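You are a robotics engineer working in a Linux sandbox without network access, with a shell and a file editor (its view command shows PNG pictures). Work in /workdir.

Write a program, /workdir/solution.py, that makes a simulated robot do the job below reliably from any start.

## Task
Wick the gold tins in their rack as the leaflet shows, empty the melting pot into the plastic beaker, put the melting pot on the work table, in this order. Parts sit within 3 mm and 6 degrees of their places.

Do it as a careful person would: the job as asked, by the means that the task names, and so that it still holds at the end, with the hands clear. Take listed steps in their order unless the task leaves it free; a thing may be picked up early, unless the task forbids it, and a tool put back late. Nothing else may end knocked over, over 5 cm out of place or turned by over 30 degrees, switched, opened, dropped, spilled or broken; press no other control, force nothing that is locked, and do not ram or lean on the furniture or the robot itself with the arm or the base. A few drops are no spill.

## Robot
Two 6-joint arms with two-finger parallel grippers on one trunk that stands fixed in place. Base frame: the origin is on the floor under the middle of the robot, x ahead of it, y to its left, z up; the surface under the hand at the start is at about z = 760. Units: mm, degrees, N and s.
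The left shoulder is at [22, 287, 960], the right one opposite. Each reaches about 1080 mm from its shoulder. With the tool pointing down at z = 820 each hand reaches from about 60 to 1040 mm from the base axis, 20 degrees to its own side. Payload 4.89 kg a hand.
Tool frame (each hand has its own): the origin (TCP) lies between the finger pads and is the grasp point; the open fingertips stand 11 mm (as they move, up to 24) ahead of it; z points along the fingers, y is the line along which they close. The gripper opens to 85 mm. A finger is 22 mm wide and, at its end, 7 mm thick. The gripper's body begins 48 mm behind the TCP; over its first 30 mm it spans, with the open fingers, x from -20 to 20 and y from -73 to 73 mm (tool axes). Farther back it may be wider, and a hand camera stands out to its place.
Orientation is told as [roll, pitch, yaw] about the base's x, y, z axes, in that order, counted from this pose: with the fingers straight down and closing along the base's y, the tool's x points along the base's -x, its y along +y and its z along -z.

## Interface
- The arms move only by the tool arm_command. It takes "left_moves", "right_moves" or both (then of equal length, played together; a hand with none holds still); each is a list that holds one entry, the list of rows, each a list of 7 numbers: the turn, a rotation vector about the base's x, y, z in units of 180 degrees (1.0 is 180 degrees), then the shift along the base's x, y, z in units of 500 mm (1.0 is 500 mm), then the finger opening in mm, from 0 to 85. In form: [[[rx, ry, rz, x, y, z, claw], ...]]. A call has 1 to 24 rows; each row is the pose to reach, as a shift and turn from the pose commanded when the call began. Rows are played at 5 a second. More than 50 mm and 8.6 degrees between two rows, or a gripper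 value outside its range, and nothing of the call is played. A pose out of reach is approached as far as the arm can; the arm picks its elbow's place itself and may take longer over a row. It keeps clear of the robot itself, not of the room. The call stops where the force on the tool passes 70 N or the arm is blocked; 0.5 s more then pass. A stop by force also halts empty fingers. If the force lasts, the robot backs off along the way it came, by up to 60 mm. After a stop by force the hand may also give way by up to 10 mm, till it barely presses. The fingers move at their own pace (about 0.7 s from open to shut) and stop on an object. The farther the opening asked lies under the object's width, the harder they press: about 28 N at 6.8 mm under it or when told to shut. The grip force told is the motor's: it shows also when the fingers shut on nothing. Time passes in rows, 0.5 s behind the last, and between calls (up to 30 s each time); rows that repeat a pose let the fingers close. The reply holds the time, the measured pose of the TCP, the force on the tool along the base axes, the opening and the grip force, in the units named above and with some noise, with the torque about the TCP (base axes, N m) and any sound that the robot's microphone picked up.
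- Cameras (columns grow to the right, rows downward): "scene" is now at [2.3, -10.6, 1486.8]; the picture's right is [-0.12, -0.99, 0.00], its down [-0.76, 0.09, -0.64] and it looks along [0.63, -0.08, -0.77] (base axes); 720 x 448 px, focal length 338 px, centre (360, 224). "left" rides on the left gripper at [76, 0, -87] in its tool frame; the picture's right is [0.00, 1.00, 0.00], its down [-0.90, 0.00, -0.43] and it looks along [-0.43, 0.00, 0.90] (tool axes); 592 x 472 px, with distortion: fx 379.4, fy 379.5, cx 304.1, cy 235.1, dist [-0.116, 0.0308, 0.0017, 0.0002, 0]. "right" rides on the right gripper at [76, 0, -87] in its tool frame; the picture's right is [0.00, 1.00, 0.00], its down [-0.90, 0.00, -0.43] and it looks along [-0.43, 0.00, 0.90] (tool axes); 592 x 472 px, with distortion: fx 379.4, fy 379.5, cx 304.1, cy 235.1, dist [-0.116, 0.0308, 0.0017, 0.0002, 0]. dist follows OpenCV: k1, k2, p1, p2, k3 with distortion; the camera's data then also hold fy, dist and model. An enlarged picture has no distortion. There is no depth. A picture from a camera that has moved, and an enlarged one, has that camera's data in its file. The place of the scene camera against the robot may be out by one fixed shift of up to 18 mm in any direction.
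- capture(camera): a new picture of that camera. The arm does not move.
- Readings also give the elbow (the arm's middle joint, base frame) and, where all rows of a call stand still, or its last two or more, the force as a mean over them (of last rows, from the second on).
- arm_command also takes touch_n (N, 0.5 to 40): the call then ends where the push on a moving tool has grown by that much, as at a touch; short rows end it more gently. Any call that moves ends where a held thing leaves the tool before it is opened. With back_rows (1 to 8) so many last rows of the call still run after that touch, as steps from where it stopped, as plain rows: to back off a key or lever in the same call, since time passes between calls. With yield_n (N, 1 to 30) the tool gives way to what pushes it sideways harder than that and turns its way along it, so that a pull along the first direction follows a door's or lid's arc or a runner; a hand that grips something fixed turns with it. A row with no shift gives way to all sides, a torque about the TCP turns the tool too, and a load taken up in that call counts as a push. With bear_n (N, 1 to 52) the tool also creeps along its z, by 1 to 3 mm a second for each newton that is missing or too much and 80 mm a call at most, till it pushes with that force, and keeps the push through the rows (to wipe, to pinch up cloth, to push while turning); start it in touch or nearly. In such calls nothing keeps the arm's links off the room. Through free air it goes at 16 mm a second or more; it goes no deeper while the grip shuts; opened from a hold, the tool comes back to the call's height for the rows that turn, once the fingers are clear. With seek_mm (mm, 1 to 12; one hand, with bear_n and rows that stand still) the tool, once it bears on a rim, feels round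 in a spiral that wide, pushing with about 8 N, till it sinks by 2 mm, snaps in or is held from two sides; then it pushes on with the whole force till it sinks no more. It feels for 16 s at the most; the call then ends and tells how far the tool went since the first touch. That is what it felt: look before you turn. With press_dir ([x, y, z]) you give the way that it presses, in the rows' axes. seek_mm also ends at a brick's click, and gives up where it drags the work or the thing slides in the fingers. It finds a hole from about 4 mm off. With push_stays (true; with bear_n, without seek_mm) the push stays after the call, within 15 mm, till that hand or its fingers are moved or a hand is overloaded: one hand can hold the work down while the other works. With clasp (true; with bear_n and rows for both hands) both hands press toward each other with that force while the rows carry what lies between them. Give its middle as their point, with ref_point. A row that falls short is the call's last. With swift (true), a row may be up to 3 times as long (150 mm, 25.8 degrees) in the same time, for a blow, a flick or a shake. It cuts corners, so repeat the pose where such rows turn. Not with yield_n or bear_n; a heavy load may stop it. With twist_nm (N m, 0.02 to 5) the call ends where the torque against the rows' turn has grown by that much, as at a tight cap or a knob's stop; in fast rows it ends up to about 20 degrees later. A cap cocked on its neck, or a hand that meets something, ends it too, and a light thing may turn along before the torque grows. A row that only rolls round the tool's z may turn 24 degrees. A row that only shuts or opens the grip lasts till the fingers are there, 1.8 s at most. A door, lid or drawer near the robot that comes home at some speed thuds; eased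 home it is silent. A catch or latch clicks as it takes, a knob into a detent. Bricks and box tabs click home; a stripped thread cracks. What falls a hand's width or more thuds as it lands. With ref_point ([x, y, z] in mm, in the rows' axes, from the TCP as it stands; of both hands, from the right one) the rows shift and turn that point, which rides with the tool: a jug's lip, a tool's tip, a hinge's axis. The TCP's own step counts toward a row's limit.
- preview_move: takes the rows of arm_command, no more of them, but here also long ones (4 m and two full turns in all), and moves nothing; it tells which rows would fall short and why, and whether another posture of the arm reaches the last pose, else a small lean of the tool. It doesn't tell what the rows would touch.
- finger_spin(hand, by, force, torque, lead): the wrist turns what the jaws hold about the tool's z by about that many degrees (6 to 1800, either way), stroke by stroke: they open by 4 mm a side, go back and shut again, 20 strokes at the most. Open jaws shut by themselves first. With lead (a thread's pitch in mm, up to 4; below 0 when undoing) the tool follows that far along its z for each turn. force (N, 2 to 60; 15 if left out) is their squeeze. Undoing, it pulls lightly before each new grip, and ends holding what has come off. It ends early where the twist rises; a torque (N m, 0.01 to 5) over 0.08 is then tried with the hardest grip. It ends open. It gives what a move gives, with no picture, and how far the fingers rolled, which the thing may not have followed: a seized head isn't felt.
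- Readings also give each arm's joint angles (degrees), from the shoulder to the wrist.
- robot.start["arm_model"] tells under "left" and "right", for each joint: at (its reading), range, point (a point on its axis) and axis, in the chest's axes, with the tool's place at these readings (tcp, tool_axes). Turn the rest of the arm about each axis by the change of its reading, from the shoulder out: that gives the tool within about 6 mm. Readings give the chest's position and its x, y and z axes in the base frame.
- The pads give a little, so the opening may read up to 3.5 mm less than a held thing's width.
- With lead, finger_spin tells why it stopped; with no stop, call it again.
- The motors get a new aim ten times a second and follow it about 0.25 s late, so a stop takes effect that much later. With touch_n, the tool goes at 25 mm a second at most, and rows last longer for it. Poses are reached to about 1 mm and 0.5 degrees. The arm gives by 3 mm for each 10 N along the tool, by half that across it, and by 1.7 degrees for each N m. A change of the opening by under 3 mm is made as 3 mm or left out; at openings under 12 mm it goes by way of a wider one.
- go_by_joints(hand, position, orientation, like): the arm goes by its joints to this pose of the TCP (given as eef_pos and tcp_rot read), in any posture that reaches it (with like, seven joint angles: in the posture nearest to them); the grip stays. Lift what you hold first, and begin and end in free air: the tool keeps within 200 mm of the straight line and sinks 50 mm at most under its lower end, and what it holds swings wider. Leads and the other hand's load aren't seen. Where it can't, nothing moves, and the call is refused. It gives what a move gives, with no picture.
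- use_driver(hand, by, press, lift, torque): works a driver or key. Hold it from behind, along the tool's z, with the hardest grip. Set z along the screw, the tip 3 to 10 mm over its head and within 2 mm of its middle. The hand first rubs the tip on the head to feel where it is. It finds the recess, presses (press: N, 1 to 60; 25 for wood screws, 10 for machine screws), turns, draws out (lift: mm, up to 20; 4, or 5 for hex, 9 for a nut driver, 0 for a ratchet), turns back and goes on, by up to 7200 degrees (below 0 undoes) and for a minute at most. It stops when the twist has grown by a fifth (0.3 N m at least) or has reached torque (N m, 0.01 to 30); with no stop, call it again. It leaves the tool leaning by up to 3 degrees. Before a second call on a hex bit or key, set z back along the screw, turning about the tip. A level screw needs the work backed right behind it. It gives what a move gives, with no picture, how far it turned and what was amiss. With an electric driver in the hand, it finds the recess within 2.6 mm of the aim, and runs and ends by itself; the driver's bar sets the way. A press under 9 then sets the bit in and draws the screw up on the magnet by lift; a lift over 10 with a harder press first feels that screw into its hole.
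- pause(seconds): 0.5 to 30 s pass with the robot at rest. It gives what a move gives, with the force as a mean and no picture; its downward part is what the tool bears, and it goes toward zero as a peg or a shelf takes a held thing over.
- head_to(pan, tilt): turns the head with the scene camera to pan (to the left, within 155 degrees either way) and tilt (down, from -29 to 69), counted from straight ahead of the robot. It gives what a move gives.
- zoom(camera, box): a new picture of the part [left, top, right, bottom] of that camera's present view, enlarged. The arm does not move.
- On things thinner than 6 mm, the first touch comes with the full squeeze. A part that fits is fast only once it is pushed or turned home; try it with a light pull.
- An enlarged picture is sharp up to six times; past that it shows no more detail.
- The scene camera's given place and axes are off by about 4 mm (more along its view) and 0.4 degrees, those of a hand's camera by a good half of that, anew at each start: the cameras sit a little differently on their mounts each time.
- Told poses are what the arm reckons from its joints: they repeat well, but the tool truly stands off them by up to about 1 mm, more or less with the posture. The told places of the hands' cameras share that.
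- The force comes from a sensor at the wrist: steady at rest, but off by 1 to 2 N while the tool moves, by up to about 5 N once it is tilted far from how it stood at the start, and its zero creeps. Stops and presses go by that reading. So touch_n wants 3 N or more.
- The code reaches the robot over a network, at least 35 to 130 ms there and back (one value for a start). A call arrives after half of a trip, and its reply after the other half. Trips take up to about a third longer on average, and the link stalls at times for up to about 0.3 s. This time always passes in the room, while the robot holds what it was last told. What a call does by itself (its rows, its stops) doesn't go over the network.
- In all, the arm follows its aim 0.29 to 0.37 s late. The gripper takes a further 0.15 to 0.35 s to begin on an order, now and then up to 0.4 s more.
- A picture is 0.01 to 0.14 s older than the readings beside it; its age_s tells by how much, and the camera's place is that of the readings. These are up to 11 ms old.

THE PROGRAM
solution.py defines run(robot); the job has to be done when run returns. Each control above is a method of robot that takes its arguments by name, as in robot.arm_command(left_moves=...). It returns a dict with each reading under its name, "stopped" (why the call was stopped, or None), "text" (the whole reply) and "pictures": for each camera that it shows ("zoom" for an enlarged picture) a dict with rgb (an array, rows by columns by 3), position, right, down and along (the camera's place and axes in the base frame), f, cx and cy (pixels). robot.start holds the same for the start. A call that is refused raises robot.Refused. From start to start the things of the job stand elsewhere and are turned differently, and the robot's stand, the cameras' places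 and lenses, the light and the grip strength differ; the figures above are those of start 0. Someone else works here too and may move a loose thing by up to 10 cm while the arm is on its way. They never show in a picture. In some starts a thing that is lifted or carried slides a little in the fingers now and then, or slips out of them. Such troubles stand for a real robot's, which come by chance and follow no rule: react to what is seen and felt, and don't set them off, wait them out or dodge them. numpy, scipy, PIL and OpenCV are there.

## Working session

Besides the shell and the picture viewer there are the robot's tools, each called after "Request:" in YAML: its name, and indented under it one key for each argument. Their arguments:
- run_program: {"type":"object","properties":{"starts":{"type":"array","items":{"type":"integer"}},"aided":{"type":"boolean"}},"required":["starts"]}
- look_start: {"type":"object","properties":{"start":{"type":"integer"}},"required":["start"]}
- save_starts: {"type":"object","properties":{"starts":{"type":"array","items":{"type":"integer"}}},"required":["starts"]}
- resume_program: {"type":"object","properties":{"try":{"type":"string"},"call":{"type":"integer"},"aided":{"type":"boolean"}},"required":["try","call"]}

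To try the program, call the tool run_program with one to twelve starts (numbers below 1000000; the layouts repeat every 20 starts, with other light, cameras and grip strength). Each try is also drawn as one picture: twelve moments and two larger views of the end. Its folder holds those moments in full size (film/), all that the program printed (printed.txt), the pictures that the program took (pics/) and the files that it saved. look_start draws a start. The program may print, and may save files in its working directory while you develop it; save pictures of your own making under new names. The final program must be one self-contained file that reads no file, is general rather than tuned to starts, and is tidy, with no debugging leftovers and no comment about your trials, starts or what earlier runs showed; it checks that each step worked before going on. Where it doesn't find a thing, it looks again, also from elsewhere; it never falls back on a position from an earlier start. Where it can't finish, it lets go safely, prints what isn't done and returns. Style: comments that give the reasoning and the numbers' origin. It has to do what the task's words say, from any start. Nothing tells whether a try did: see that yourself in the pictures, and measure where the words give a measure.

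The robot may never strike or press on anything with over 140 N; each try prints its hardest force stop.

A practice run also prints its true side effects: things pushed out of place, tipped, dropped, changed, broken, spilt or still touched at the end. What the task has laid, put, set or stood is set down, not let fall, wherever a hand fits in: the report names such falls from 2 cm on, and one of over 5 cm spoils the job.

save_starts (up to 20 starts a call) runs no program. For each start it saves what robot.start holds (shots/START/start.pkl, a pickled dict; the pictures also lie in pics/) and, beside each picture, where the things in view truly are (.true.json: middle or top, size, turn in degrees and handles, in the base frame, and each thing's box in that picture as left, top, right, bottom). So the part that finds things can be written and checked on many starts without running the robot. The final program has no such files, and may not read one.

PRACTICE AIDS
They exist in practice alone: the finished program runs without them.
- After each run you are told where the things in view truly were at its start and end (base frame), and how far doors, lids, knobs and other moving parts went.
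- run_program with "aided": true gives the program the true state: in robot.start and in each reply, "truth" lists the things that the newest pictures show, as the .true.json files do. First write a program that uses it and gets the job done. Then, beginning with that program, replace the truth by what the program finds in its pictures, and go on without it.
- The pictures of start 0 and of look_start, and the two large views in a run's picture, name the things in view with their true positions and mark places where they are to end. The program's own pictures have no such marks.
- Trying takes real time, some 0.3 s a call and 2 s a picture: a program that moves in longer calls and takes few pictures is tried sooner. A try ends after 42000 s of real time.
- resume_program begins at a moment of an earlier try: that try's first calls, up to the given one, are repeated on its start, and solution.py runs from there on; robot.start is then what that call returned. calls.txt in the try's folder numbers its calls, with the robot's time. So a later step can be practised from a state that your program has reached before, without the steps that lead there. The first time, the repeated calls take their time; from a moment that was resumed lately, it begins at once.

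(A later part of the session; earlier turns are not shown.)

Request:
run_program:
  starts: [0,2]
  aided: true

```text
start 0: the program ran to its end; ended at 292 s after 163 calls; force stops 0; side effects: wk wick4 is still touched; picture: runs/016_start0/film.png
truly, at the start (base frame, mm): wicking rack middle [471.0, -126.0, 790.0], turned 137.0 degrees; gold tealight tin middle [491.0, 116.0, 773.0], turned -90.0 degrees; gold tealight tin middle [512.0, 23.0, 773.0], turned -125.0 degrees; gold tealight tin middle [432.0, 132.0, 773.0], turned -157.0 degrees; gold tealight tin middle [419.0, 44.0, 773.0], turned -90.0 degrees; tabbed wick middle [540.0, -317.0, 780.0], turned -88.0 degrees; tabbed wick middle [359.0, -425.0, 780.0], turned -7.0 degrees; tabbed wick middle [362.0, -381.0, 780.0], turned 40.0 degrees; tabbed wick middle [360.0, -296.0, 780.0], turned 105.0 degrees; wick bar middle [455.0, -335.0, 779.0], turned -90.0 degrees; wick bar middle [505.0, -335.0, 779.0], turned -90.0 degrees; melting pot middle [760.0, 220.0, 864.0], turned -110.0 degrees; plastic beaker middle [740.0, 40.0, 816.0], turned 63.0 degrees; work table top [765.0, -422.0, 760.0], turned -90.0 degrees; tin board middle [455.0, 80.0, 764.0], turned -90.0 degrees; wicking leaflet middle [526.0, -664.0, 893.0], turned -81.0 degrees
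truly, at the end (base frame, mm): wicking rack middle [471.0, -126.0, 790.0], turned 137.0 degrees; gold tealight tin middle [473.0, -171.0, 781.0], turned -75.0 degrees; gold tealight tin middle [469.0, -83.0, 781.0], turned -124.0 degrees; gold tealight tin middle [514.0, -125.0, 781.0], turned 158.0 degrees; gold tealight tin middle [426.0, -128.0, 781.0], turned -91.0 degrees; tabbed wick middle [540.0, -317.0, 780.0], turned -88.0 degrees; tabbed wick middle [371.0, -431.0, 768.0], turned -2.0 degrees; tabbed wick middle [362.0, -381.0, 780.0], turned 40.0 degrees; tabbed wick middle [515.0, -126.0, 854.0], turned 106.0 degrees; wick bar middle [455.0, -335.0, 779.0], turned -90.0 degrees; wick bar middle [505.0, -335.0, 779.0], turned -90.0 degrees; melting pot middle [760.0, 220.0, 864.0], turned -110.0 degrees; plastic beaker middle [740.0, 40.0, 816.0], turned 63.0 degrees; paper tissue middle [674.0, -102.0, 765.0], its own corners [[688.0, -54.0, 762.0], [684.0, -53.0, 762.0], [684.0, -54.0, 763.0], [688.0, -55.0, 764.0]], 28% lying open; paper tissue middle [673.0, -87.0, 762.0], its own corners [[695.0, -42.0, 760.0], [691.0, -41.0, 761.0], [690.0, -41.0, 761.0], [694.0, -43.0, 762.0]], 29% lying open; paper tissue middle [681.0, -113.0, 767.0], its own corners [[685.0, -64.0, 766.0], [681.0, -64.0, 766.0], [681.0, -64.0, 767.0], [685.0, -64.0, 767.0]], 29% lying open
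truly, parts that move: heat dial turns from 0 (shut) to 180 (open) degrees: 0 at the start, 0 to 0 on the way, 0 at the end; power strip switch turns from -12 (shut) to 12 (open) degrees: 12 at the start, 12 to 12 on the way, 12 at the end
le(f"the {kind.name} won't go into its place")
<run_path>.Trouble: the wick won't go into its place

start 2: the program ran to its end; ended at 122 s after 67 calls; force stops 0; side effects: wk tin2 is still touched; picture: runs/016_start2/film.png
truly, at the start (base frame, mm): wicking rack middle [457.0, -124.0, 790.0], turned -77.0 degrees; gold tealight tin middle [482.0, 117.0, 773.0], turned -7.0 degrees; gold tealight tin middle [484.0, 30.0, 773.0], turned -35.0 degrees; gold tealight tin middle [403.0, 113.0, 773.0], turned -93.0 degrees; gold tealight tin middle [400.0, 41.0, 773.0], turned -93.0 degrees; tabbed wick middle [360.0, -401.0, 780.0], turned -155.0 degrees; tabbed wick middle [361.0, -346.0, 780.0], turned 150.0 degrees; tabbed wick middle [541.0, -310.0, 780.0], turned 57.0 degrees; tabbed wick middle [541.0, -419.0, 780.0], turned -138.0 degrees; wick bar middle [455.0, -335.0, 779.0], turned -90.0 degrees; wick bar middle [505.0, -335.0, 779.0], turned -90.0 degrees; melting pot middle [793.0, 225.0, 864.0], turned -103.0 degrees; plastic beaker middle [602.0, 47.0, 805.0], turned -24.0 degrees; work table top [765.0, -423.0, 760.0], turned -90.0 degrees; tin board middle [437.0, 75.0, 764.0], turned -93.0 degrees; wick board middle [450.0, -335.0, 767.0], turned -90.0 degrees
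truly, at the end (base frame, mm): wicking rack middle [457.0, -124.0, 790.0], turned -77.0 degrees; gold tealight tin middle [482.0, 117.0, 773.0], turned -7.0 degrees; gold tealight tin middle [495.0, -148.0, 844.0], turned 11.0 degrees; gold tealight tin middle [403.0, 113.0, 773.0], turned -93.0 degrees; gold tealight tin middle [400.0, 41.0, 773.0], turned -93.0 degrees; tabbed wick middle [360.0, -401.0, 780.0], turned -155.0 degrees; tabbed wick middle [361.0, -346.0, 780.0], turned 150.0 degrees; tabbed wick middle [541.0, -310.0, 780.0], turned 57.0 degrees; tabbed wick middle [541.0, -419.0, 780.0], turned -138.0 degrees; wick bar middle [455.0, -335.0, 779.0], turned -90.0 degrees; wick bar middle [505.0, -335.0, 779.0], turned -90.0 degrees; plastic beaker middle [602.0, 47.0, 805.0], turned -24.0 degrees; work table top [765.0, -423.0, 760.0], turned -90.0 degrees; paper tissue middle [674.0, -102.0, 765.0], its own corners [[688.0, -54.0, 762.0], [684.0, -54.0, 762.0], [684.0, -54.0, 763.0], [688.0, -55.0, 764.0]], 28% lying open; paper tissue middle [681.0, -114.0, 767.0], its own corners [[685.0, -64.0, 766.0], [681.0, -64.0, 766.0], [681.0, -64.0, 767.0], [685.0, -65.0, 767.0]], 29% lying open; paper tissue middle [673.0, -87.0, 762.0], its own corners [[695.0, -42.0, 760.0], [691.0, -41.0, 761.0], [690.0, -41.0, 761.0], [694.0, -43.0, 762.0]], 29% lying open
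truly, parts that move: power strip switch turns from -12 (shut) to 12 (open) degrees: 12 at the start, 12 to 12 on the way, 12 at the end
ble(f"the {kind.name} won't go into its place")
<run_path>.Trouble: the tin won't go into its place
```

```bash
cd /workdir && cat runs/016_start0/dev.txt | head -150 && echo ------- && cat runs/016_start2/dev.txt | head -80
```

```text
0 t36 note tin_outline [431.09 131.29 762.86] d [-0.16  0.04 -0.44] rot [0. 0. 0.] s0.79
1 t36 note tin_outline [511.17  22.34 762.04] d [ 1.17 -0.16 -1.27] rot [0. 0. 0.] s0.67
2 t36 note tin_outline [490.05 115.46 762.45] d [ 0.05  0.46 -0.86] rot [0. 0. 0.] s0.77
3 t36 note tin_outline [417.78  43.45 762.67] d [-0.97  0.95 -0.64] rot [0. 0. 0.] s0.67
4 t36 find_pot POT_OUTLINE [807.08 202.28 892.33] d [ 0.21 -0.47  1.02] rot [ 0.   0.  -0.1] s0.68
12 t58 close_look tin_outline [431.21 131.7  762.42] d [ 0.11  0.41 -0.45] rot [0. 0. 0.] s0.91
13 t72 in_hand held_tin_outline [ 0.28 -0.57 33.2 ] d [-0.28 -0.57 -0.68] rot [-0.1  0.4 -0. ] s0.98
14 t75 measure_rack RACK_OUTLINE [ 469.53 -127.17  758.54] d [ 0.53 -1.17 -1.46] rot [0.  0.  1.5] s0.88
15 t75 in_hand held_tin_outline [ 0.13 -0.63 33.39] d [-0.15 -0.06  0.19] rot [ 0.6 -0.5  0. ] s0.94
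   call 39   put tin True [-0.1 -0.6 12.3] [ 0.4  0.6 -0.2] [0.9 0.1 0.4] 37.5 8.1 [-15.    0.1   0.4]
16 t92 close_look tin_outline [511.27  22.3  762.14] d [ 0.09 -0.05  0.1 ] rot [0. 0. 0.] s0.96
17 t105 in_hand held_tin_outline [ 0.38 -0.57 33.38] d [ 0.14 -0.57 -0.89] rot [-0.1  0.4 -0. ] s0.96
18 t107 measure_rack RACK_OUTLINE [ 469.55 -127.34  758.44] d [ 0.02 -0.18 -0.1 ] rot [ 0.  0. -0.] s0.77
19 t107 in_hand held_tin_outline [ 0.47 -0.61 33.3 ] d [ 0.09 -0.03 -0.08] rot [0.  0.1 0. ] s1.00
   call 59   put tin True [-0.2 -0.6 12.4] [ 0.3 -0.1  0.6] [ 0.1 -0.3 -0.2] 37.2 4.9 [-15.   -0.4  -0.2]
20 t124 close_look tin_outline [490.47 114.95 761.87] d [ 0.42 -0.51 -0.58] rot [0. 0. 0.] s0.97
21 t138 in_hand held_tin_outline [-0.33 -0.68 32.79] d [ 0.22 -0.68 -1.44] rot [-0.1  0.2 -0. ] s0.94
22 t141 measure_rack RACK_OUTLINE [ 469.53 -126.91  758.62] d [-0.02  0.43  0.18] rot [ 0.  0. -0.] s0.81
23 t141 in_hand held_tin_outline [ 0.13 -0.76 32.3 ] d [ 0.47 -0.08 -0.49] rot [0.2 0.4 0. ] s0.96
   call 79   put tin True [ 0.8 -0.5 12.3] [ 0.8 -0.4  0.6] [ 0.1  0.  -0.3] 36.9 3.7 [ 0.  -0.6  0.4]
24 t157 close_look tin_outline [418.21  43.12 762.27] d [ 0.42 -0.33 -0.4 ] rot [0. 0. 0.] s0.95
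25 t171 in_hand held_tin_outline [ 0.72 -0.65 32.84] d [-0.09 -0.65 -0.88] rot [-0.1  0.4 -0. ] s1.00
26 t174 measure_rack RACK_OUTLINE [ 469.34 -127.28  758.59] d [-0.19 -0.37 -0.03] rot [ 0.   0.  -0.1] s0.76
27 t174 in_hand held_tin_outline [ 1.02 -0.7  32.45] d [ 0.3  -0.05 -0.39] rot [ 0.1  0.2 -0. ] s0.96
   call 99   put tin True [-0.3 -0.4 12.1] [0.2 0.4 0. ] [-0.2  0.4  0. ] 37.5 8.2 [ 0.  -0.8 -0. ]
28 t214 note BAR_OUTLINE [ 505.61 -335.86  774.03] d [ 0.61 -0.86 -0.44] rot [0.  0.  0.1] s0.79
29 t214 note BAR_OUTLINE [ 455.56 -335.9   774.17] d [ 0.56 -0.9  -0.3 ] rot [0.  0.  0.1] s0.85
30 t214 note wick_outline [ 359.49 -425.83  758.67] d [-0.51  0.17 -1.81] rot [0. 0. 0.] s0.79
31 t214 note wick_outline [ 360.84 -296.74  759.24] d [-0.16  0.26 -1.23] rot [0. 0. 0.] s0.81
32 t214 note wick_outline [ 362.63 -381.69  758.61] d [ 0.63 -0.69 -1.87] rot [0. 0. 0.] s0.70
33 t214 note wick_outline [ 540.92 -317.36  759.68] d [-0.08 -0.36 -0.79] rot [0. 0. 0.] s0.81
34 t219 close_look wick_outline [ 359.88 -425.75  757.89] d [ 0.39  0.08 -0.78] rot [0. 0. 0.] s0.90
35 t229 in_hand wick_outline [ 0.83 -0.51 48.39] d [ 0.8  -0.51 -2.32] rot [ 2.  -3.9  0. ] s0.77
   call 124 t231 STOP stopped in row 5 (right hand): the held thing left the tool; the commanded pose is now the measured one
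36 t231 measure_rack RACK_OUTLINE [ 471.15 -126.66  759.51] d [1.81 0.62 0.92] rot [0.  0.  0.2] s0.91
37 t231 in_hand wick_outline [ 0.83 -0.51 48.39] d [ 0.  0. -0.] rot [-0. -0. -0.] s0.00
38 t232 close_look wick_outline [ 358.8  -296.85  762.48] d [-2.04 -0.11  3.24] rot [0. 0. 0.] s0.99
39 t242 in_hand wick_outline [-0.91 -0.46 53.29] d [-1.2  -0.46  2.47] rot [ 0.7  0.4 -0. ] s0.83
40 t245 measure_rack RACK_OUTLINE [ 471.32 -126.97  759.13] d [ 0.16 -0.31 -0.38] rot [0. 0. 0.] s0.79
41 t245 in_hand wick_outline [-0.06 -0.54 52.1 ] d [ 0.85 -0.09 -1.19] rot [ 0.7  0.6 -0. ] s0.78
   call 138   put wick True [-0.2  0.2 23.1] [-0.2  0.3  3.1] [-0.5  0.   0.2] 2.5 21.6 [ 0.  -1.1  1.5]
42 t255 measure_rack RACK_OUTLINE [ 471.13 -127.07  759.06] d [-0.18 -0.1  -0.07] rot [ 0.  0. -0.] s0.78
43 t255 in_hand wick_outline [-0.22 -0.58 52.3 ] d [-0.16 -0.04  0.2 ] rot [ 0.9 -0.9  0. ] s0.82
   call 147   put wick True [-0.4 -0.2 22.9] [-0.6 -0.3  2.9] [ 0.  -0.5  0.1] 2.5 21.9 [ 0.  -0.2  2.4]
44 t269 measure_rack RACK_OUTLINE [ 471.29 -127.11  759.13] d [ 0.16 -0.04  0.07] rot [ 0.  0. -0.] s0.79
45 t269 in_hand wick_outline [ 0.52 -0.56 51.19] d [ 0.74  0.02 -1.11] rot [ 0.1  2.6 -0. ] s0.82
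   call 153   put wick True [ 0.  -0.2 22.9] [-0.3 -0.5  4.3] [-0.2  0.   0.1] 2.5 21.5 [ 0.  -2.7  2.5]
46 t280 measure_rack RACK_OUTLINE [ 471.27 -127.1   759.02] d [-0.02  0.   -0.11] rot [ 0.  0. -0.] s0.79
47 t280 in_hand wick_outline [-0.53 -0.64 52.93] d [-1.05 -0.07  1.74] rot [-0.2 -2.6 -0. ] s0.78
   call 162   put wick True [ 0.4 -0.3 22.6] [-0.4 -0.4  2.3] [-0.7 -0.4  0.9] 2.5 21.3 [ 0.  -0.1  2.3]
Traceback (most recent call last):
  File "solution.py", line 1214, in run
    try: _run(P)
         ~~~~^^^
  File "solution.py", line 1177, in run
    job.fill(job.right, WICK, POCKETS + 0.5 * UP, TIN_HEIGHT)
    ~~~~~~~~^^^^^^^^^^^^^^^^^^^^^^^^^^^^^^^^^^^^^^^^^^^^^^^^^
  File "solution.py", line 1167, in fill
    if self.put(arm, seat, entry):
       ~~~~~~~~^^^^^^^^^^^^^^^^^^
  File "solution.py", line 1161, in put
    raise Trouble(f"the {kind.name} won't go into its place")
<run_path>.Trouble: the wick won't go into its place

-------
0 t36 note tin_outline [484.95  30.54 762.55] d [ 0.26 -0.71 -0.57] rot [0. 0. 0.] s0.80
1 t36 note tin_outline [483.68 117.93 762.82] d [ 0.24  0.43 -0.31] rot [0. 0. 0.] s0.90
2 t36 note tin_outline [404.4  113.21 763.19] d [ 0.97 -0.54  0.07] rot [0. 0. 0.] s0.90
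3 t36 note tin_outline [401.13  41.39 763.65] d [-1.06  1.39  0.52] rot [0. 0. 0.] s0.81
4 t36 find_pot POT_OUTLINE [844.24 214.06 892.05] d [1.4  0.81 0.93] rot [0.  0.  0.7] s0.65
12 t57 close_look tin_outline [484.93  30.77 762.65] d [-0.02  0.23  0.1 ] rot [0. 0. 0.] s0.94
13 t70 in_hand held_tin_outline [-0.15  0.59 34.03] d [-0.03  0.59 -0.13] rot [0.1 0.3 0. ] s1.00
14 t73 measure_rack RACK_OUTLINE [ 466.51 -127.99  762.62] d [ 0.51 -1.99  2.62] rot [ 0.   0.  -0.7] s0.23
15 t73 measure_rack RACK_OUTLINE [ 457.93 -123.62  758.71] d [-0.07  0.38 -0.41] rot [ 0.   0.  -0.8] s0.84
16 t73 measure_rack RACK_OUTLINE [ 397.56 -137.77  758.53] d [-0.44  4.23 -0.6 ] rot [ 0.   0.  -6.8] s0.52
17 t73 in_hand held_tin_outline [-0.    0.57 33.87] d [ 0.15 -0.02 -0.16] rot [ 0.   0.1 -0. ] s1.00
   call 39   put tin True [-0.1  0.5 12. ] [-0.4  0.6  7. ] [-0.5  0.2  1.6] 37.4 7.5 [75.  -0.7 -0.1]
18 t86 measure_rack RACK_OUTLINE [ 458.18 -123.6   758.77] d [0.25 0.02 0.06] rot [ 0.  0. -0.] s0.83
19 t86 in_hand held_tin_outline [ 0.    0.51 33.84] d [ 0.01 -0.05 -0.04] rot [ 0.1  0.1 -0. ] s1.00
   call 48   put tin True [-0.  -0.3 11.2] [-0.  -0.3  8.1] [-0.3 -0.1  1.2] 37.4 7.1 [75.  -0.8  0. ]
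20 t98 measure_rack RACK_OUTLINE [ 458.1  -123.47  758.72] d [-0.08  0.13 -0.06] rot [0. 0. 0.] s0.84
21 t98 in_hand held_tin_outline [ 0.41  0.52 33.66] d [ 0.4   0.01 -0.17] rot [ 0.   1.5 -0. ] s1.00
   call 57   put tin True [-0.3 -0.2 12.3] [-0.4  0.3  8.2] [-0.3  0.2  0.7] 37.4 10.5 [75.  -2.3  0. ]
22 t111 measure_rack RACK_OUTLINE [ 458.18 -123.36  758.94] d [0.08 0.11 0.23] rot [0. 0. 0.] s0.81
23 t111 in_hand held_tin_outline [ 0.96  0.47 33.25] d [ 0.55 -0.05 -0.41] rot [ 0.3  2.5 -0. ] s0.96
   call 66   put tin True [-0.8 -0.4 11. ] [-0.7 -0.   7. ] [-0.2  0.1  0.4] 37.4 10.2 [75.  -4.8  0.3]
Traceback (most recent call last):
  File "solution.py", line 1214, in run
    try: _run(P)
         ~~~~^^^
  File "solution.py", line 1174, in run
    job.fill(job.left, TIN, POCKETS, RACK_TOP - POCKET_FLOOR)
    ~~~~~~~~^^^^^^^^^^^^^^^^^^^^^^^^^^^^^^^^^^^^^^^^^^^^^^^^^
  File "solution.py", line 1167, in fill
    if self.put(arm, seat, entry):
       ~~~~~~~~^^^^^^^^^^^^^^^^^^
  File "solution.py", line 1161, in put
    raise Trouble(f"the {kind.name} won't go into its place")
<run_path>.Trouble: the tin won't go into its place
```

```bash
cd /workdir && cat src/e_job.py
```

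```text
# ---------------------------------------------------------------- the job

class Kind:
    """How a kind of part is seen and held."""

    def __init__(self, name, outline, half_size, spot, least_score, wide, shut, grip_height, is_round):
        self.name, self.outline, self.spot, self.least_score = name, outline, spot, least_score
        self.half_size, self.is_round = np.array(half_size, float), is_round
        self.wide, self.shut = wide, shut  # the openings to come down with and to hold with
        self.grip_height = grip_height  # of the fingertips over the part's foot

    def corners(self, thing):
        return thing.at((np.array(list(itertools.product((-1, 1), (-1, 1), (0, 2))))) * self.half_size)

    def balls(self, thing):
        if self is WICK:
            return balls(thing, [stroke((0, 0, 0), (0, 0, WICK_HEIGHT), 10)], 4)
        top = 2 * self.half_size[2]
        return balls(thing, [ring(0, 0, top, TIN_RADIUS, 30) if self.is_round else oblong(*self.half_size[:2], top, 4)], 0)


# A tin is foil: the jaws are asked for just 2 mm under its width. They take its upper 8 mm, as it sinks
# 8 mm into the rack. A wick is taken by its top, so the fingers stay over the tin and hide little of the tab.
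TIN = Kind("tin", tin_outline, (TIN_RADIUS, TIN_RADIUS, TIN_HEIGHT / 2), spot_tins, 0.7, 52, 35, 11, True)
WICK = Kind("wick", wick_outline, (TAB_RADIUS, TAB_RADIUS, WICK_HEIGHT / 2), spot_wicks, 0.4, 18, 0, 27, True)
BAR = Kind("bar", BAR_OUTLINE, (82, 8, BAR_HEIGHT / 2), spot_bars, 0.7, 30, 10, 0.5, False)

TABLE = 760.0  # the task's figure; each arm's own reckoning comes with its camera's calibration
HOVER = 70.0  # the hand camera's axis meets the tool's this far ahead of the TCP


class Job:
    def __init__(self, robot):
        self.robot = robot
        self.left, self.right = Arm(robot, "left"), Arm(robot, "right")
        self.table = {self.left: TABLE, self.right: TABLE}
        self.rack = self.beaker = self.pot = self.leaflet = None
        self.loose = {TIN: [], WICK: [], BAR: []}  # parts that wait
        self.placed = {TIN: {}, WICK: {}, BAR: {}}  # by seat, in the rack's frame
        self.store = {}  # where each kind of part was found
        self.held = {self.left: None, self.right: None}  # (kind, its pose in the tool's frame)

    # ------------------------------------------------------------ moving

    def obstacles(self, *without):
        found = [np.zeros((0, 4))]
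        for thing, shape in ((self.leaflet, leaflet_balls), (self.beaker, beaker_balls), (self.pot, pot_balls), (self.rack, pin_balls)):
            if thing is not None and thing not in without:
                found.append(shape(thing))
        if self.rack is not None and "rack's edge" not in without:
            found.append(balls(self.rack, [oblong(86, 58, RACK_TOP, 5)], 0))
        for kind in self.loose:
            found += [kind.balls(thing) for thing in self.loose[kind] if thing not in without]
            found += [kind.balls(thing.carried_by(self.rack.pos, self.rack.axes))
                      for thing in self.placed[kind].values() if thing not in without]
        return np.vstack(found)

    def load(self, arm):
        if self.held[arm] is None:
            return None
        corners = self.held[arm][0].corners(self.held[arm][1])
        return corners.min(0), corners.max(0)

    def travel(self, arm, pos, angles, *without):
        """Goes by a clear way. Returns why it didn't get there, or None."""
        stops = route(arm, pos, angles, self.obstacles(*without), self.load(arm))
        if stops is None:
            return "no clear way"
        for stop, turned in stops:
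            if np.linalg.norm(stop - arm.aim_pos) + np.abs(turned - arm.angles).sum() > 0.01:
                stopped = arm.move(stop, turned)
                if stopped:
                    return stopped
        return None

    def park(self, arm):
        """High up at its own side, out of the scene camera's view of the table and of the other arm's way."""
        arm.claw = 85.0
        side = 1 if arm is self.left else -1
        return self.travel(arm, (430, 440 * side, TABLE + 420), (0, 0, 0))

    def views_of(self, arm, target, stands, margin=None):
        """Pictures of a place from stands (distance, yaw, slant); those without room for the arm are left out."""
        views = []
        for stand in stands:
            pos, angles = arm.camera_at(target, *stand)
            if clearance(arm, pos, angles, arm.claw, self.obstacles()) > 8 and not self.travel(arm, pos, angles):
                views.append(arm.look() if margin is None else arm.look(target, margin))
        return views

    # ------------------------------------------------------------ finding things

    def overview(self):
        """Rough places from the scene camera, with the head turned further to each side if need be."""
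        pan, tilt = self.robot.start["head pan, tilt"]
        for arm in (self.left, self.right):
            self.park(arm)
        for shift in (0, 25, -25):
            if shift:
                self.robot.head_to(pan=pan + shift, tilt=tilt)
            views = [View(self.robot.capture(camera="scene")["pictures"]["scene"])]
            middle, half = (550, 0), (300, 520)  # what the hands can reach of the table
            rack = spot_rack(views, middle, half, TABLE)[0]
            if self.rack is None and rack.support > 0.72:
                self.rack = rack
            for kind, foot, count in ((TIN, BOARD_FLOOR, 4), (BAR, RAIL_TOP, 2)):
                things = [t for t in kind.spot(views, middle, half, TABLE + foot)[:count] if t.support > kind.least_score]
                if things and kind not in self.store:
                    self.store[kind] = np.mean([thing.pos for thing in things], 0)
            if self.rack is not None and len(self.store) == 2:
                self.store[WICK] = self.store[BAR] - [30, 0, 0]  # the wicks stand round the bars' board
                return spot_pot(views, (720, 250), 280, TABLE + HOT_PLATE + POT_DEPTH)
        raise Trouble("the rack, the tins and the bars aren't all in sight")

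    def calibrated(self, arm, views):
        result = calibrate(views, TABLE)
        if result is None:
            raise Trouble(f"the {arm.name} camera sees too little of the cloth to measure with")
        arm.camera_error, self.table[arm] = result
        return [view.corrected(arm.camera_error) for view in views]

    def survey_left(self, pots):
        """The left hand's camera measures itself, the tins, the pot and the beaker, all from well above them."""
        arm, tins = self.left, self.store[TIN]
        between = (tins + pots[0].pos) / 2 * [1, 1, 0] + [20, -30, TABLE + 60]
        back = self.views_of(arm, between + [0, 100, 0], [(420, 0, 15)])
        back += self.views_of(arm, between, [(400, 40, 38), (420, 0, 25), (400, -40, 38)])
        views = self.calibrated(arm, back + self.views_of(arm, tins, [(340, -60, 30), (300, 0, 20), (330, 70, 15)]))
        self.note(TIN, views[len(back):], tins, 160)
        self.find_pot(views[:len(back)], between)
        self.find_beaker(views[:len(back)], between)

    def find_pot(self, views, middle):
        arm, rim = self.left, self.table[self.left] + HOT_PLATE + POT_DEPTH
        for shift in ((0, 0, 0), (100, 150, 0), (100, -100, 0), None):
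            for guess in spot_pot(views, middle, 300, rim)[:2] if views else []:
                pot = fit(POT_OUTLINE, guess, views, (4, 4, 3, 0, 0, 3))
                if guess.support > 0.55 and pot.support > 0.4:
                    self.pot = pot
                    return
            if shift is not None:
                views = self.views_of(arm, np.r_[middle[:2], rim] + shift, [(330, 25, 25), (330, -25, 25)])
        raise Trouble("the melting pot isn't in sight")

    def find_beaker(self, views, middle):
        """The clear beaker shows only by its faint rim, so each likely place is looked at closely."""
        arm, table = self.left, self.table[self.left]
        for shift in ((0, 0, 0), (0, 120, 0), (0, -120, 0), None):
            guesses = spot_beaker(views, middle, 280, table) if views else []
            for guess in [g for g in guesses if g.support > 0.35 and apart(g.pos, self.pot.pos) > 95][:2]:
                close = self.views_of(arm, guess.pos - 30 * UP, [(300, -35, 30), (300, 35, 30)], 75)
                beaker = fit_beaker(guess, close) if close else None
                if beaker is not None and beaker.support > 0.42:
                    self.beaker = beaker
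                    return
            if shift is not None:
                views = self.views_of(arm, np.r_[middle[:2], table + 60] + shift, [(380, 40, 35), (360, 0, 20), (380, -40, 35)])
        raise Trouble("the beaker isn't in sight")

    def survey_right(self):
        """The right hand's camera measures the leaflet first, from above its top, as the wrist works close to it."""
        arm, board = self.right, self.store[WICK] * [1, 1, 0] + TABLE * UP
        views = []
        for shift in ((60, -230, 130), (60, -330, 160), (160, -200, 160)):
            for along, stand in ((-50, (400, -30, 30)), (0, (400, -50, 45)), (60, (400, -75, 40))):
                views += self.views_of(arm, board + shift + [along, 0, 0], [stand])
            self.leaflet = find_leaflet(views, TABLE)
            if self.leaflet is not None:
                break
        else:
            raise Trouble("the leaflet isn't in sight, so the right arm can't keep clear of it")
        close = self.views_of(arm, board, [(330, -130, 35), (330, -90, 42), (330, -45, 42), (300, 0, 25)])
        views = self.calibrated(arm, views + close)
        self.leaflet = find_leaflet(views[:-len(close)], self.table[arm]) or self.leaflet
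        self.note(BAR, views[-len(close):], board, 160)
        self.note(WICK, views[-len(close):], board, 160)

    def note(self, kind, views, middle, half):
        """Renews the list of the parts of a kind that wait."""
        table = self.table[self.left if kind is TIN else self.right]
        foot = table + {TIN: BOARD_FLOOR, WICK: 1.0, BAR: RAIL_TOP}[kind]
        found = []
        for guess in kind.spot(views, middle, half, foot):
            on_rack = (np.abs((guess.pos - self.rack.pos) @ self.rack.axes)[:2] < (88, 60)).all()
            if guess.support > kind.least_score and not on_rack:
                thing = fit(kind.outline, guess, views, (3, 3, 3, 0, 0, 0 if kind.is_round else 3))
                found.append(Thing(thing.pos, thing.axes, guess.support))
        self.loose[kind] = distinct(found, 12)

    def search(self, arm, kind, middle):
        arm.claw = 85.0
        middle = np.r_[middle[:2], self.table[arm]]
        stands = [(330, yaw, slant) for yaw, slant in ((-100, 38), (-50, 38), (0, 25), (60, 20))]
        views = self.views_of(arm, middle, stands)
        if views:
            self.note(kind, views, middle, 200)

    def measure_rack(self, arm):
        view = arm.look()
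        rack = fit(RACK_OUTLINE, self.rack, [view], (4, 4, 2, 0, 0, 4), (3, 1.5, 0.8))
        if rack.support < 0.55:
            for guess in spot_rack_edges([view], self.rack.pos, 110, self.table[arm]):
                guess.axes = spin(self.rack.yaw + wrap(guess.yaw - self.rack.yaw, 180))
                rack = max(rack, fit(RACK_OUTLINE, guess, [view], (5, 5, 2, 0, 0, 5), (5, 2.5, 1.2, 0.8)), key=lambda r: r.support)
        if rack.support < 0.4:
            return False
        self.rack = rack
        return True

    # ------------------------------------------------------------ handling parts

    def grasp_pose(self, kind, thing, angles):
        axes = tool_axes(*angles)
        tips = thing.pos + UP * (kind.grip_height + 11 * abs(axes[2, 0]))  # a leaning fingertip has a lower corner
        return tips - fingertip(kind.shut) * axes[:, 2]

    def plan_grasp(self, arm, kind, thing):
        """The yaw and lean with the most room, upright and near the present yaw if that has enough."""
        yaws = np.arange(-195, 196, 15) if kind.is_round else thing.yaw + np.arange(-360, 361, 180)
        obstacles, best = self.obstacles(thing), (-np.inf, None, 0)
        for lean in (0, 12, -12, 24, -24):
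            for yaw in sorted(yaws, key=lambda yaw: abs(yaw - arm.angles[0])):
                angles, cost = (yaw, lean, 0), 0.2 * abs(lean) + 0.01 * abs(yaw - arm.angles[0])
                if 10 - cost > best[0]:
                    pos = self.grasp_pose(kind, thing, angles)
                    gap = min(clearance(arm, pos + shift, angles, kind.wide, obstacles)
                              for shift in (0, -HOVER * tool_axes(*angles)[:, 2], HOVER * UP))
                    best = max(best, (min(gap, 10) - cost, angles, gap), key=lambda plan: plan[0])
        return best[1] if best[2] > 0.5 else None

    def close_look(self, arm, kind, thing):
        """The part as the hovering hand sees it, or None if it isn't there any more."""
        view = arm.look(kind.corners(thing), 10)
        seen = fit(kind.outline, thing, [view], (3, 3, 1.5, 0, 0, 0 if kind.is_round else 3))
        return seen if seen.support > 0.6 else None

    def in_hand(self, arm):
        """Measures the held part anew, as it may have slid. False if it has gone."""
        kind, held = self.held[arm]
        view = arm.look(kind.corners(held.carried_by(arm.pos, arm.axes)), 8).in_hand()
        seen = fit(held_tin_outline if kind is TIN else kind.outline, held, [view], (3, 1, 3, 1, 5, 0 if kind.is_round else 2))
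        self.held[arm] = (kind, seen) if seen.support > 0.5 else None
        return self.held[arm] is not None

    def fetch(self, arm, kind):
        """Takes one part of a kind and lifts it."""
        for attempt in range(8):
            if not self.loose[kind]:
                self.search(arm, kind, self.store[kind])
                continue
            thing = self.loose[kind][0]
            angles = self.plan_grasp(arm, kind, thing)
            if angles is None:
                self.loose[kind] = self.loose[kind][1:] + [thing]
                continue
            arm.claw = kind.wide
            if self.travel(arm, self.grasp_pose(kind, thing, angles) - HOVER * tool_axes(*angles)[:, 2], angles):
                continue
            seen = self.close_look(arm, kind, thing)
            if seen is None:
                self.search(arm, kind, thing.pos)
                continue
            if not kind.is_round:
                angles = (angles[0] + wrap(seen.yaw - thing.yaw, 180), angles[1], 0)
            pos = self.grasp_pose(kind, seen, angles)
            arm.settle(pos - 30 * tool_axes(*angles)[:, 2], angles)
            blocked = arm.move(pos, step=4.0, touch_n=4.0)
            if not blocked:
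                arm.grip(kind.shut)
                held = seen.seen_from(arm.pos, arm.axes)
                held.pos[1] = 0  # the pads have centred it
                self.held[arm] = kind, held
            self.loose[kind].remove(thing)
            arm.move(pos + HOVER * UP, step=20.0)
            if not blocked and self.in_hand(arm):
                return
            self.search(arm, kind, thing.pos)
        raise Trouble(f"no {kind.name} could be picked up")

    def seat_pose(self, arm, seat, yaw):
        """The tool's pose that puts the held part upright on a seat of the rack, with the tool near this yaw."""
        kind, held = self.held[arm]
        axes = spin(yaw - tool_angles(held.axes.T, 0)[0]) @ held.axes.T
        if not kind.is_round:
            axes = spin(wrap(self.rack.yaw - heading(axes @ held.axes[:, 0]), 180)) @ axes
        return self.rack.at(seat) - axes @ held.pos, tool_angles(axes, yaw)

    def put(self, arm, seat, entry):
        """Sets the held part on a seat; entry is the height over the seat from which it has to be in line."""
        kind = self.held[arm][0]
        obstacles, plans = self.obstacles("rack's edge", *self.placed[TIN].values() if kind is BAR else ()), []
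        for yaw in np.arange(-195, 196, 15):
            pos, angles = self.seat_pose(arm, seat, yaw)
            gap = min(clearance(arm, pos + lift * UP, angles, kind.wide, obstacles) for lift in (0, HOVER))
            plans.append((min(gap, 10) - 0.01 * abs(angles[0] - arm.angles[0]), angles[0]))
        yaw = max(plans)[1]
        above = PIN_TOP + 14 - seat[2]
        for attempt in range(4):
            pos, angles = self.seat_pose(arm, seat, yaw)
            self.travel(arm, pos + above * UP, angles)
            if not self.measure_rack(arm):
                raise Trouble("the rack isn't in sight")
            if not self.in_hand(arm):
                return False
            pos, angles = self.seat_pose(arm, seat, yaw)
            if apart(pos, arm.pos) > 12:
                continue
            arm.settle(pos + (entry + 4) * UP, angles)
            before = arm.pos - pos
            touched = arm.move(pos - 4 * UP, step=1.5, touch_n=3.0)
            print("  put", kind.name, bool(touched), before.round(1), (arm.pos - pos).round(1), arm.force, arm.opening, arm.squeeze, angles.round(1))
            if arm.pos[2] < pos[2] + 2:
                arm.grip(arm.opening + 8 if kind is not WICK else kind.wide)
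                self.placed[kind][tuple(seat)] = Thing(seat)
                self.held[arm] = None
                arm.move(arm.pos + HOVER * UP, step=20.0)
                return True
            arm.move(arm.pos + (pos[2] + above - arm.pos[2]) * UP, step=10.0)
        raise Trouble(f"the {kind.name} won't go into its place")

    def fill(self, arm, kind, seats, entry):
        for seat in seats:
            for attempt in range(4):
                self.fetch(arm, kind)
                if self.put(arm, seat, entry):
                    break


def run(robot):
    job = Job(robot)
    job.survey_left(job.overview())
    job.fill(job.left, TIN, POCKETS, RACK_TOP - POCKET_FLOOR)
    job.park(job.left)
    job.survey_right()
    job.fill(job.right, WICK, POCKETS + 0.5 * UP, TIN_HEIGHT)
    job.fill(job.right, BAR, np.array([(0, y, PIN_SHOULDER) for y in (-31, 31)]), PIN_TOP - PIN_SHOULDER)
    job.park(job.right)
```

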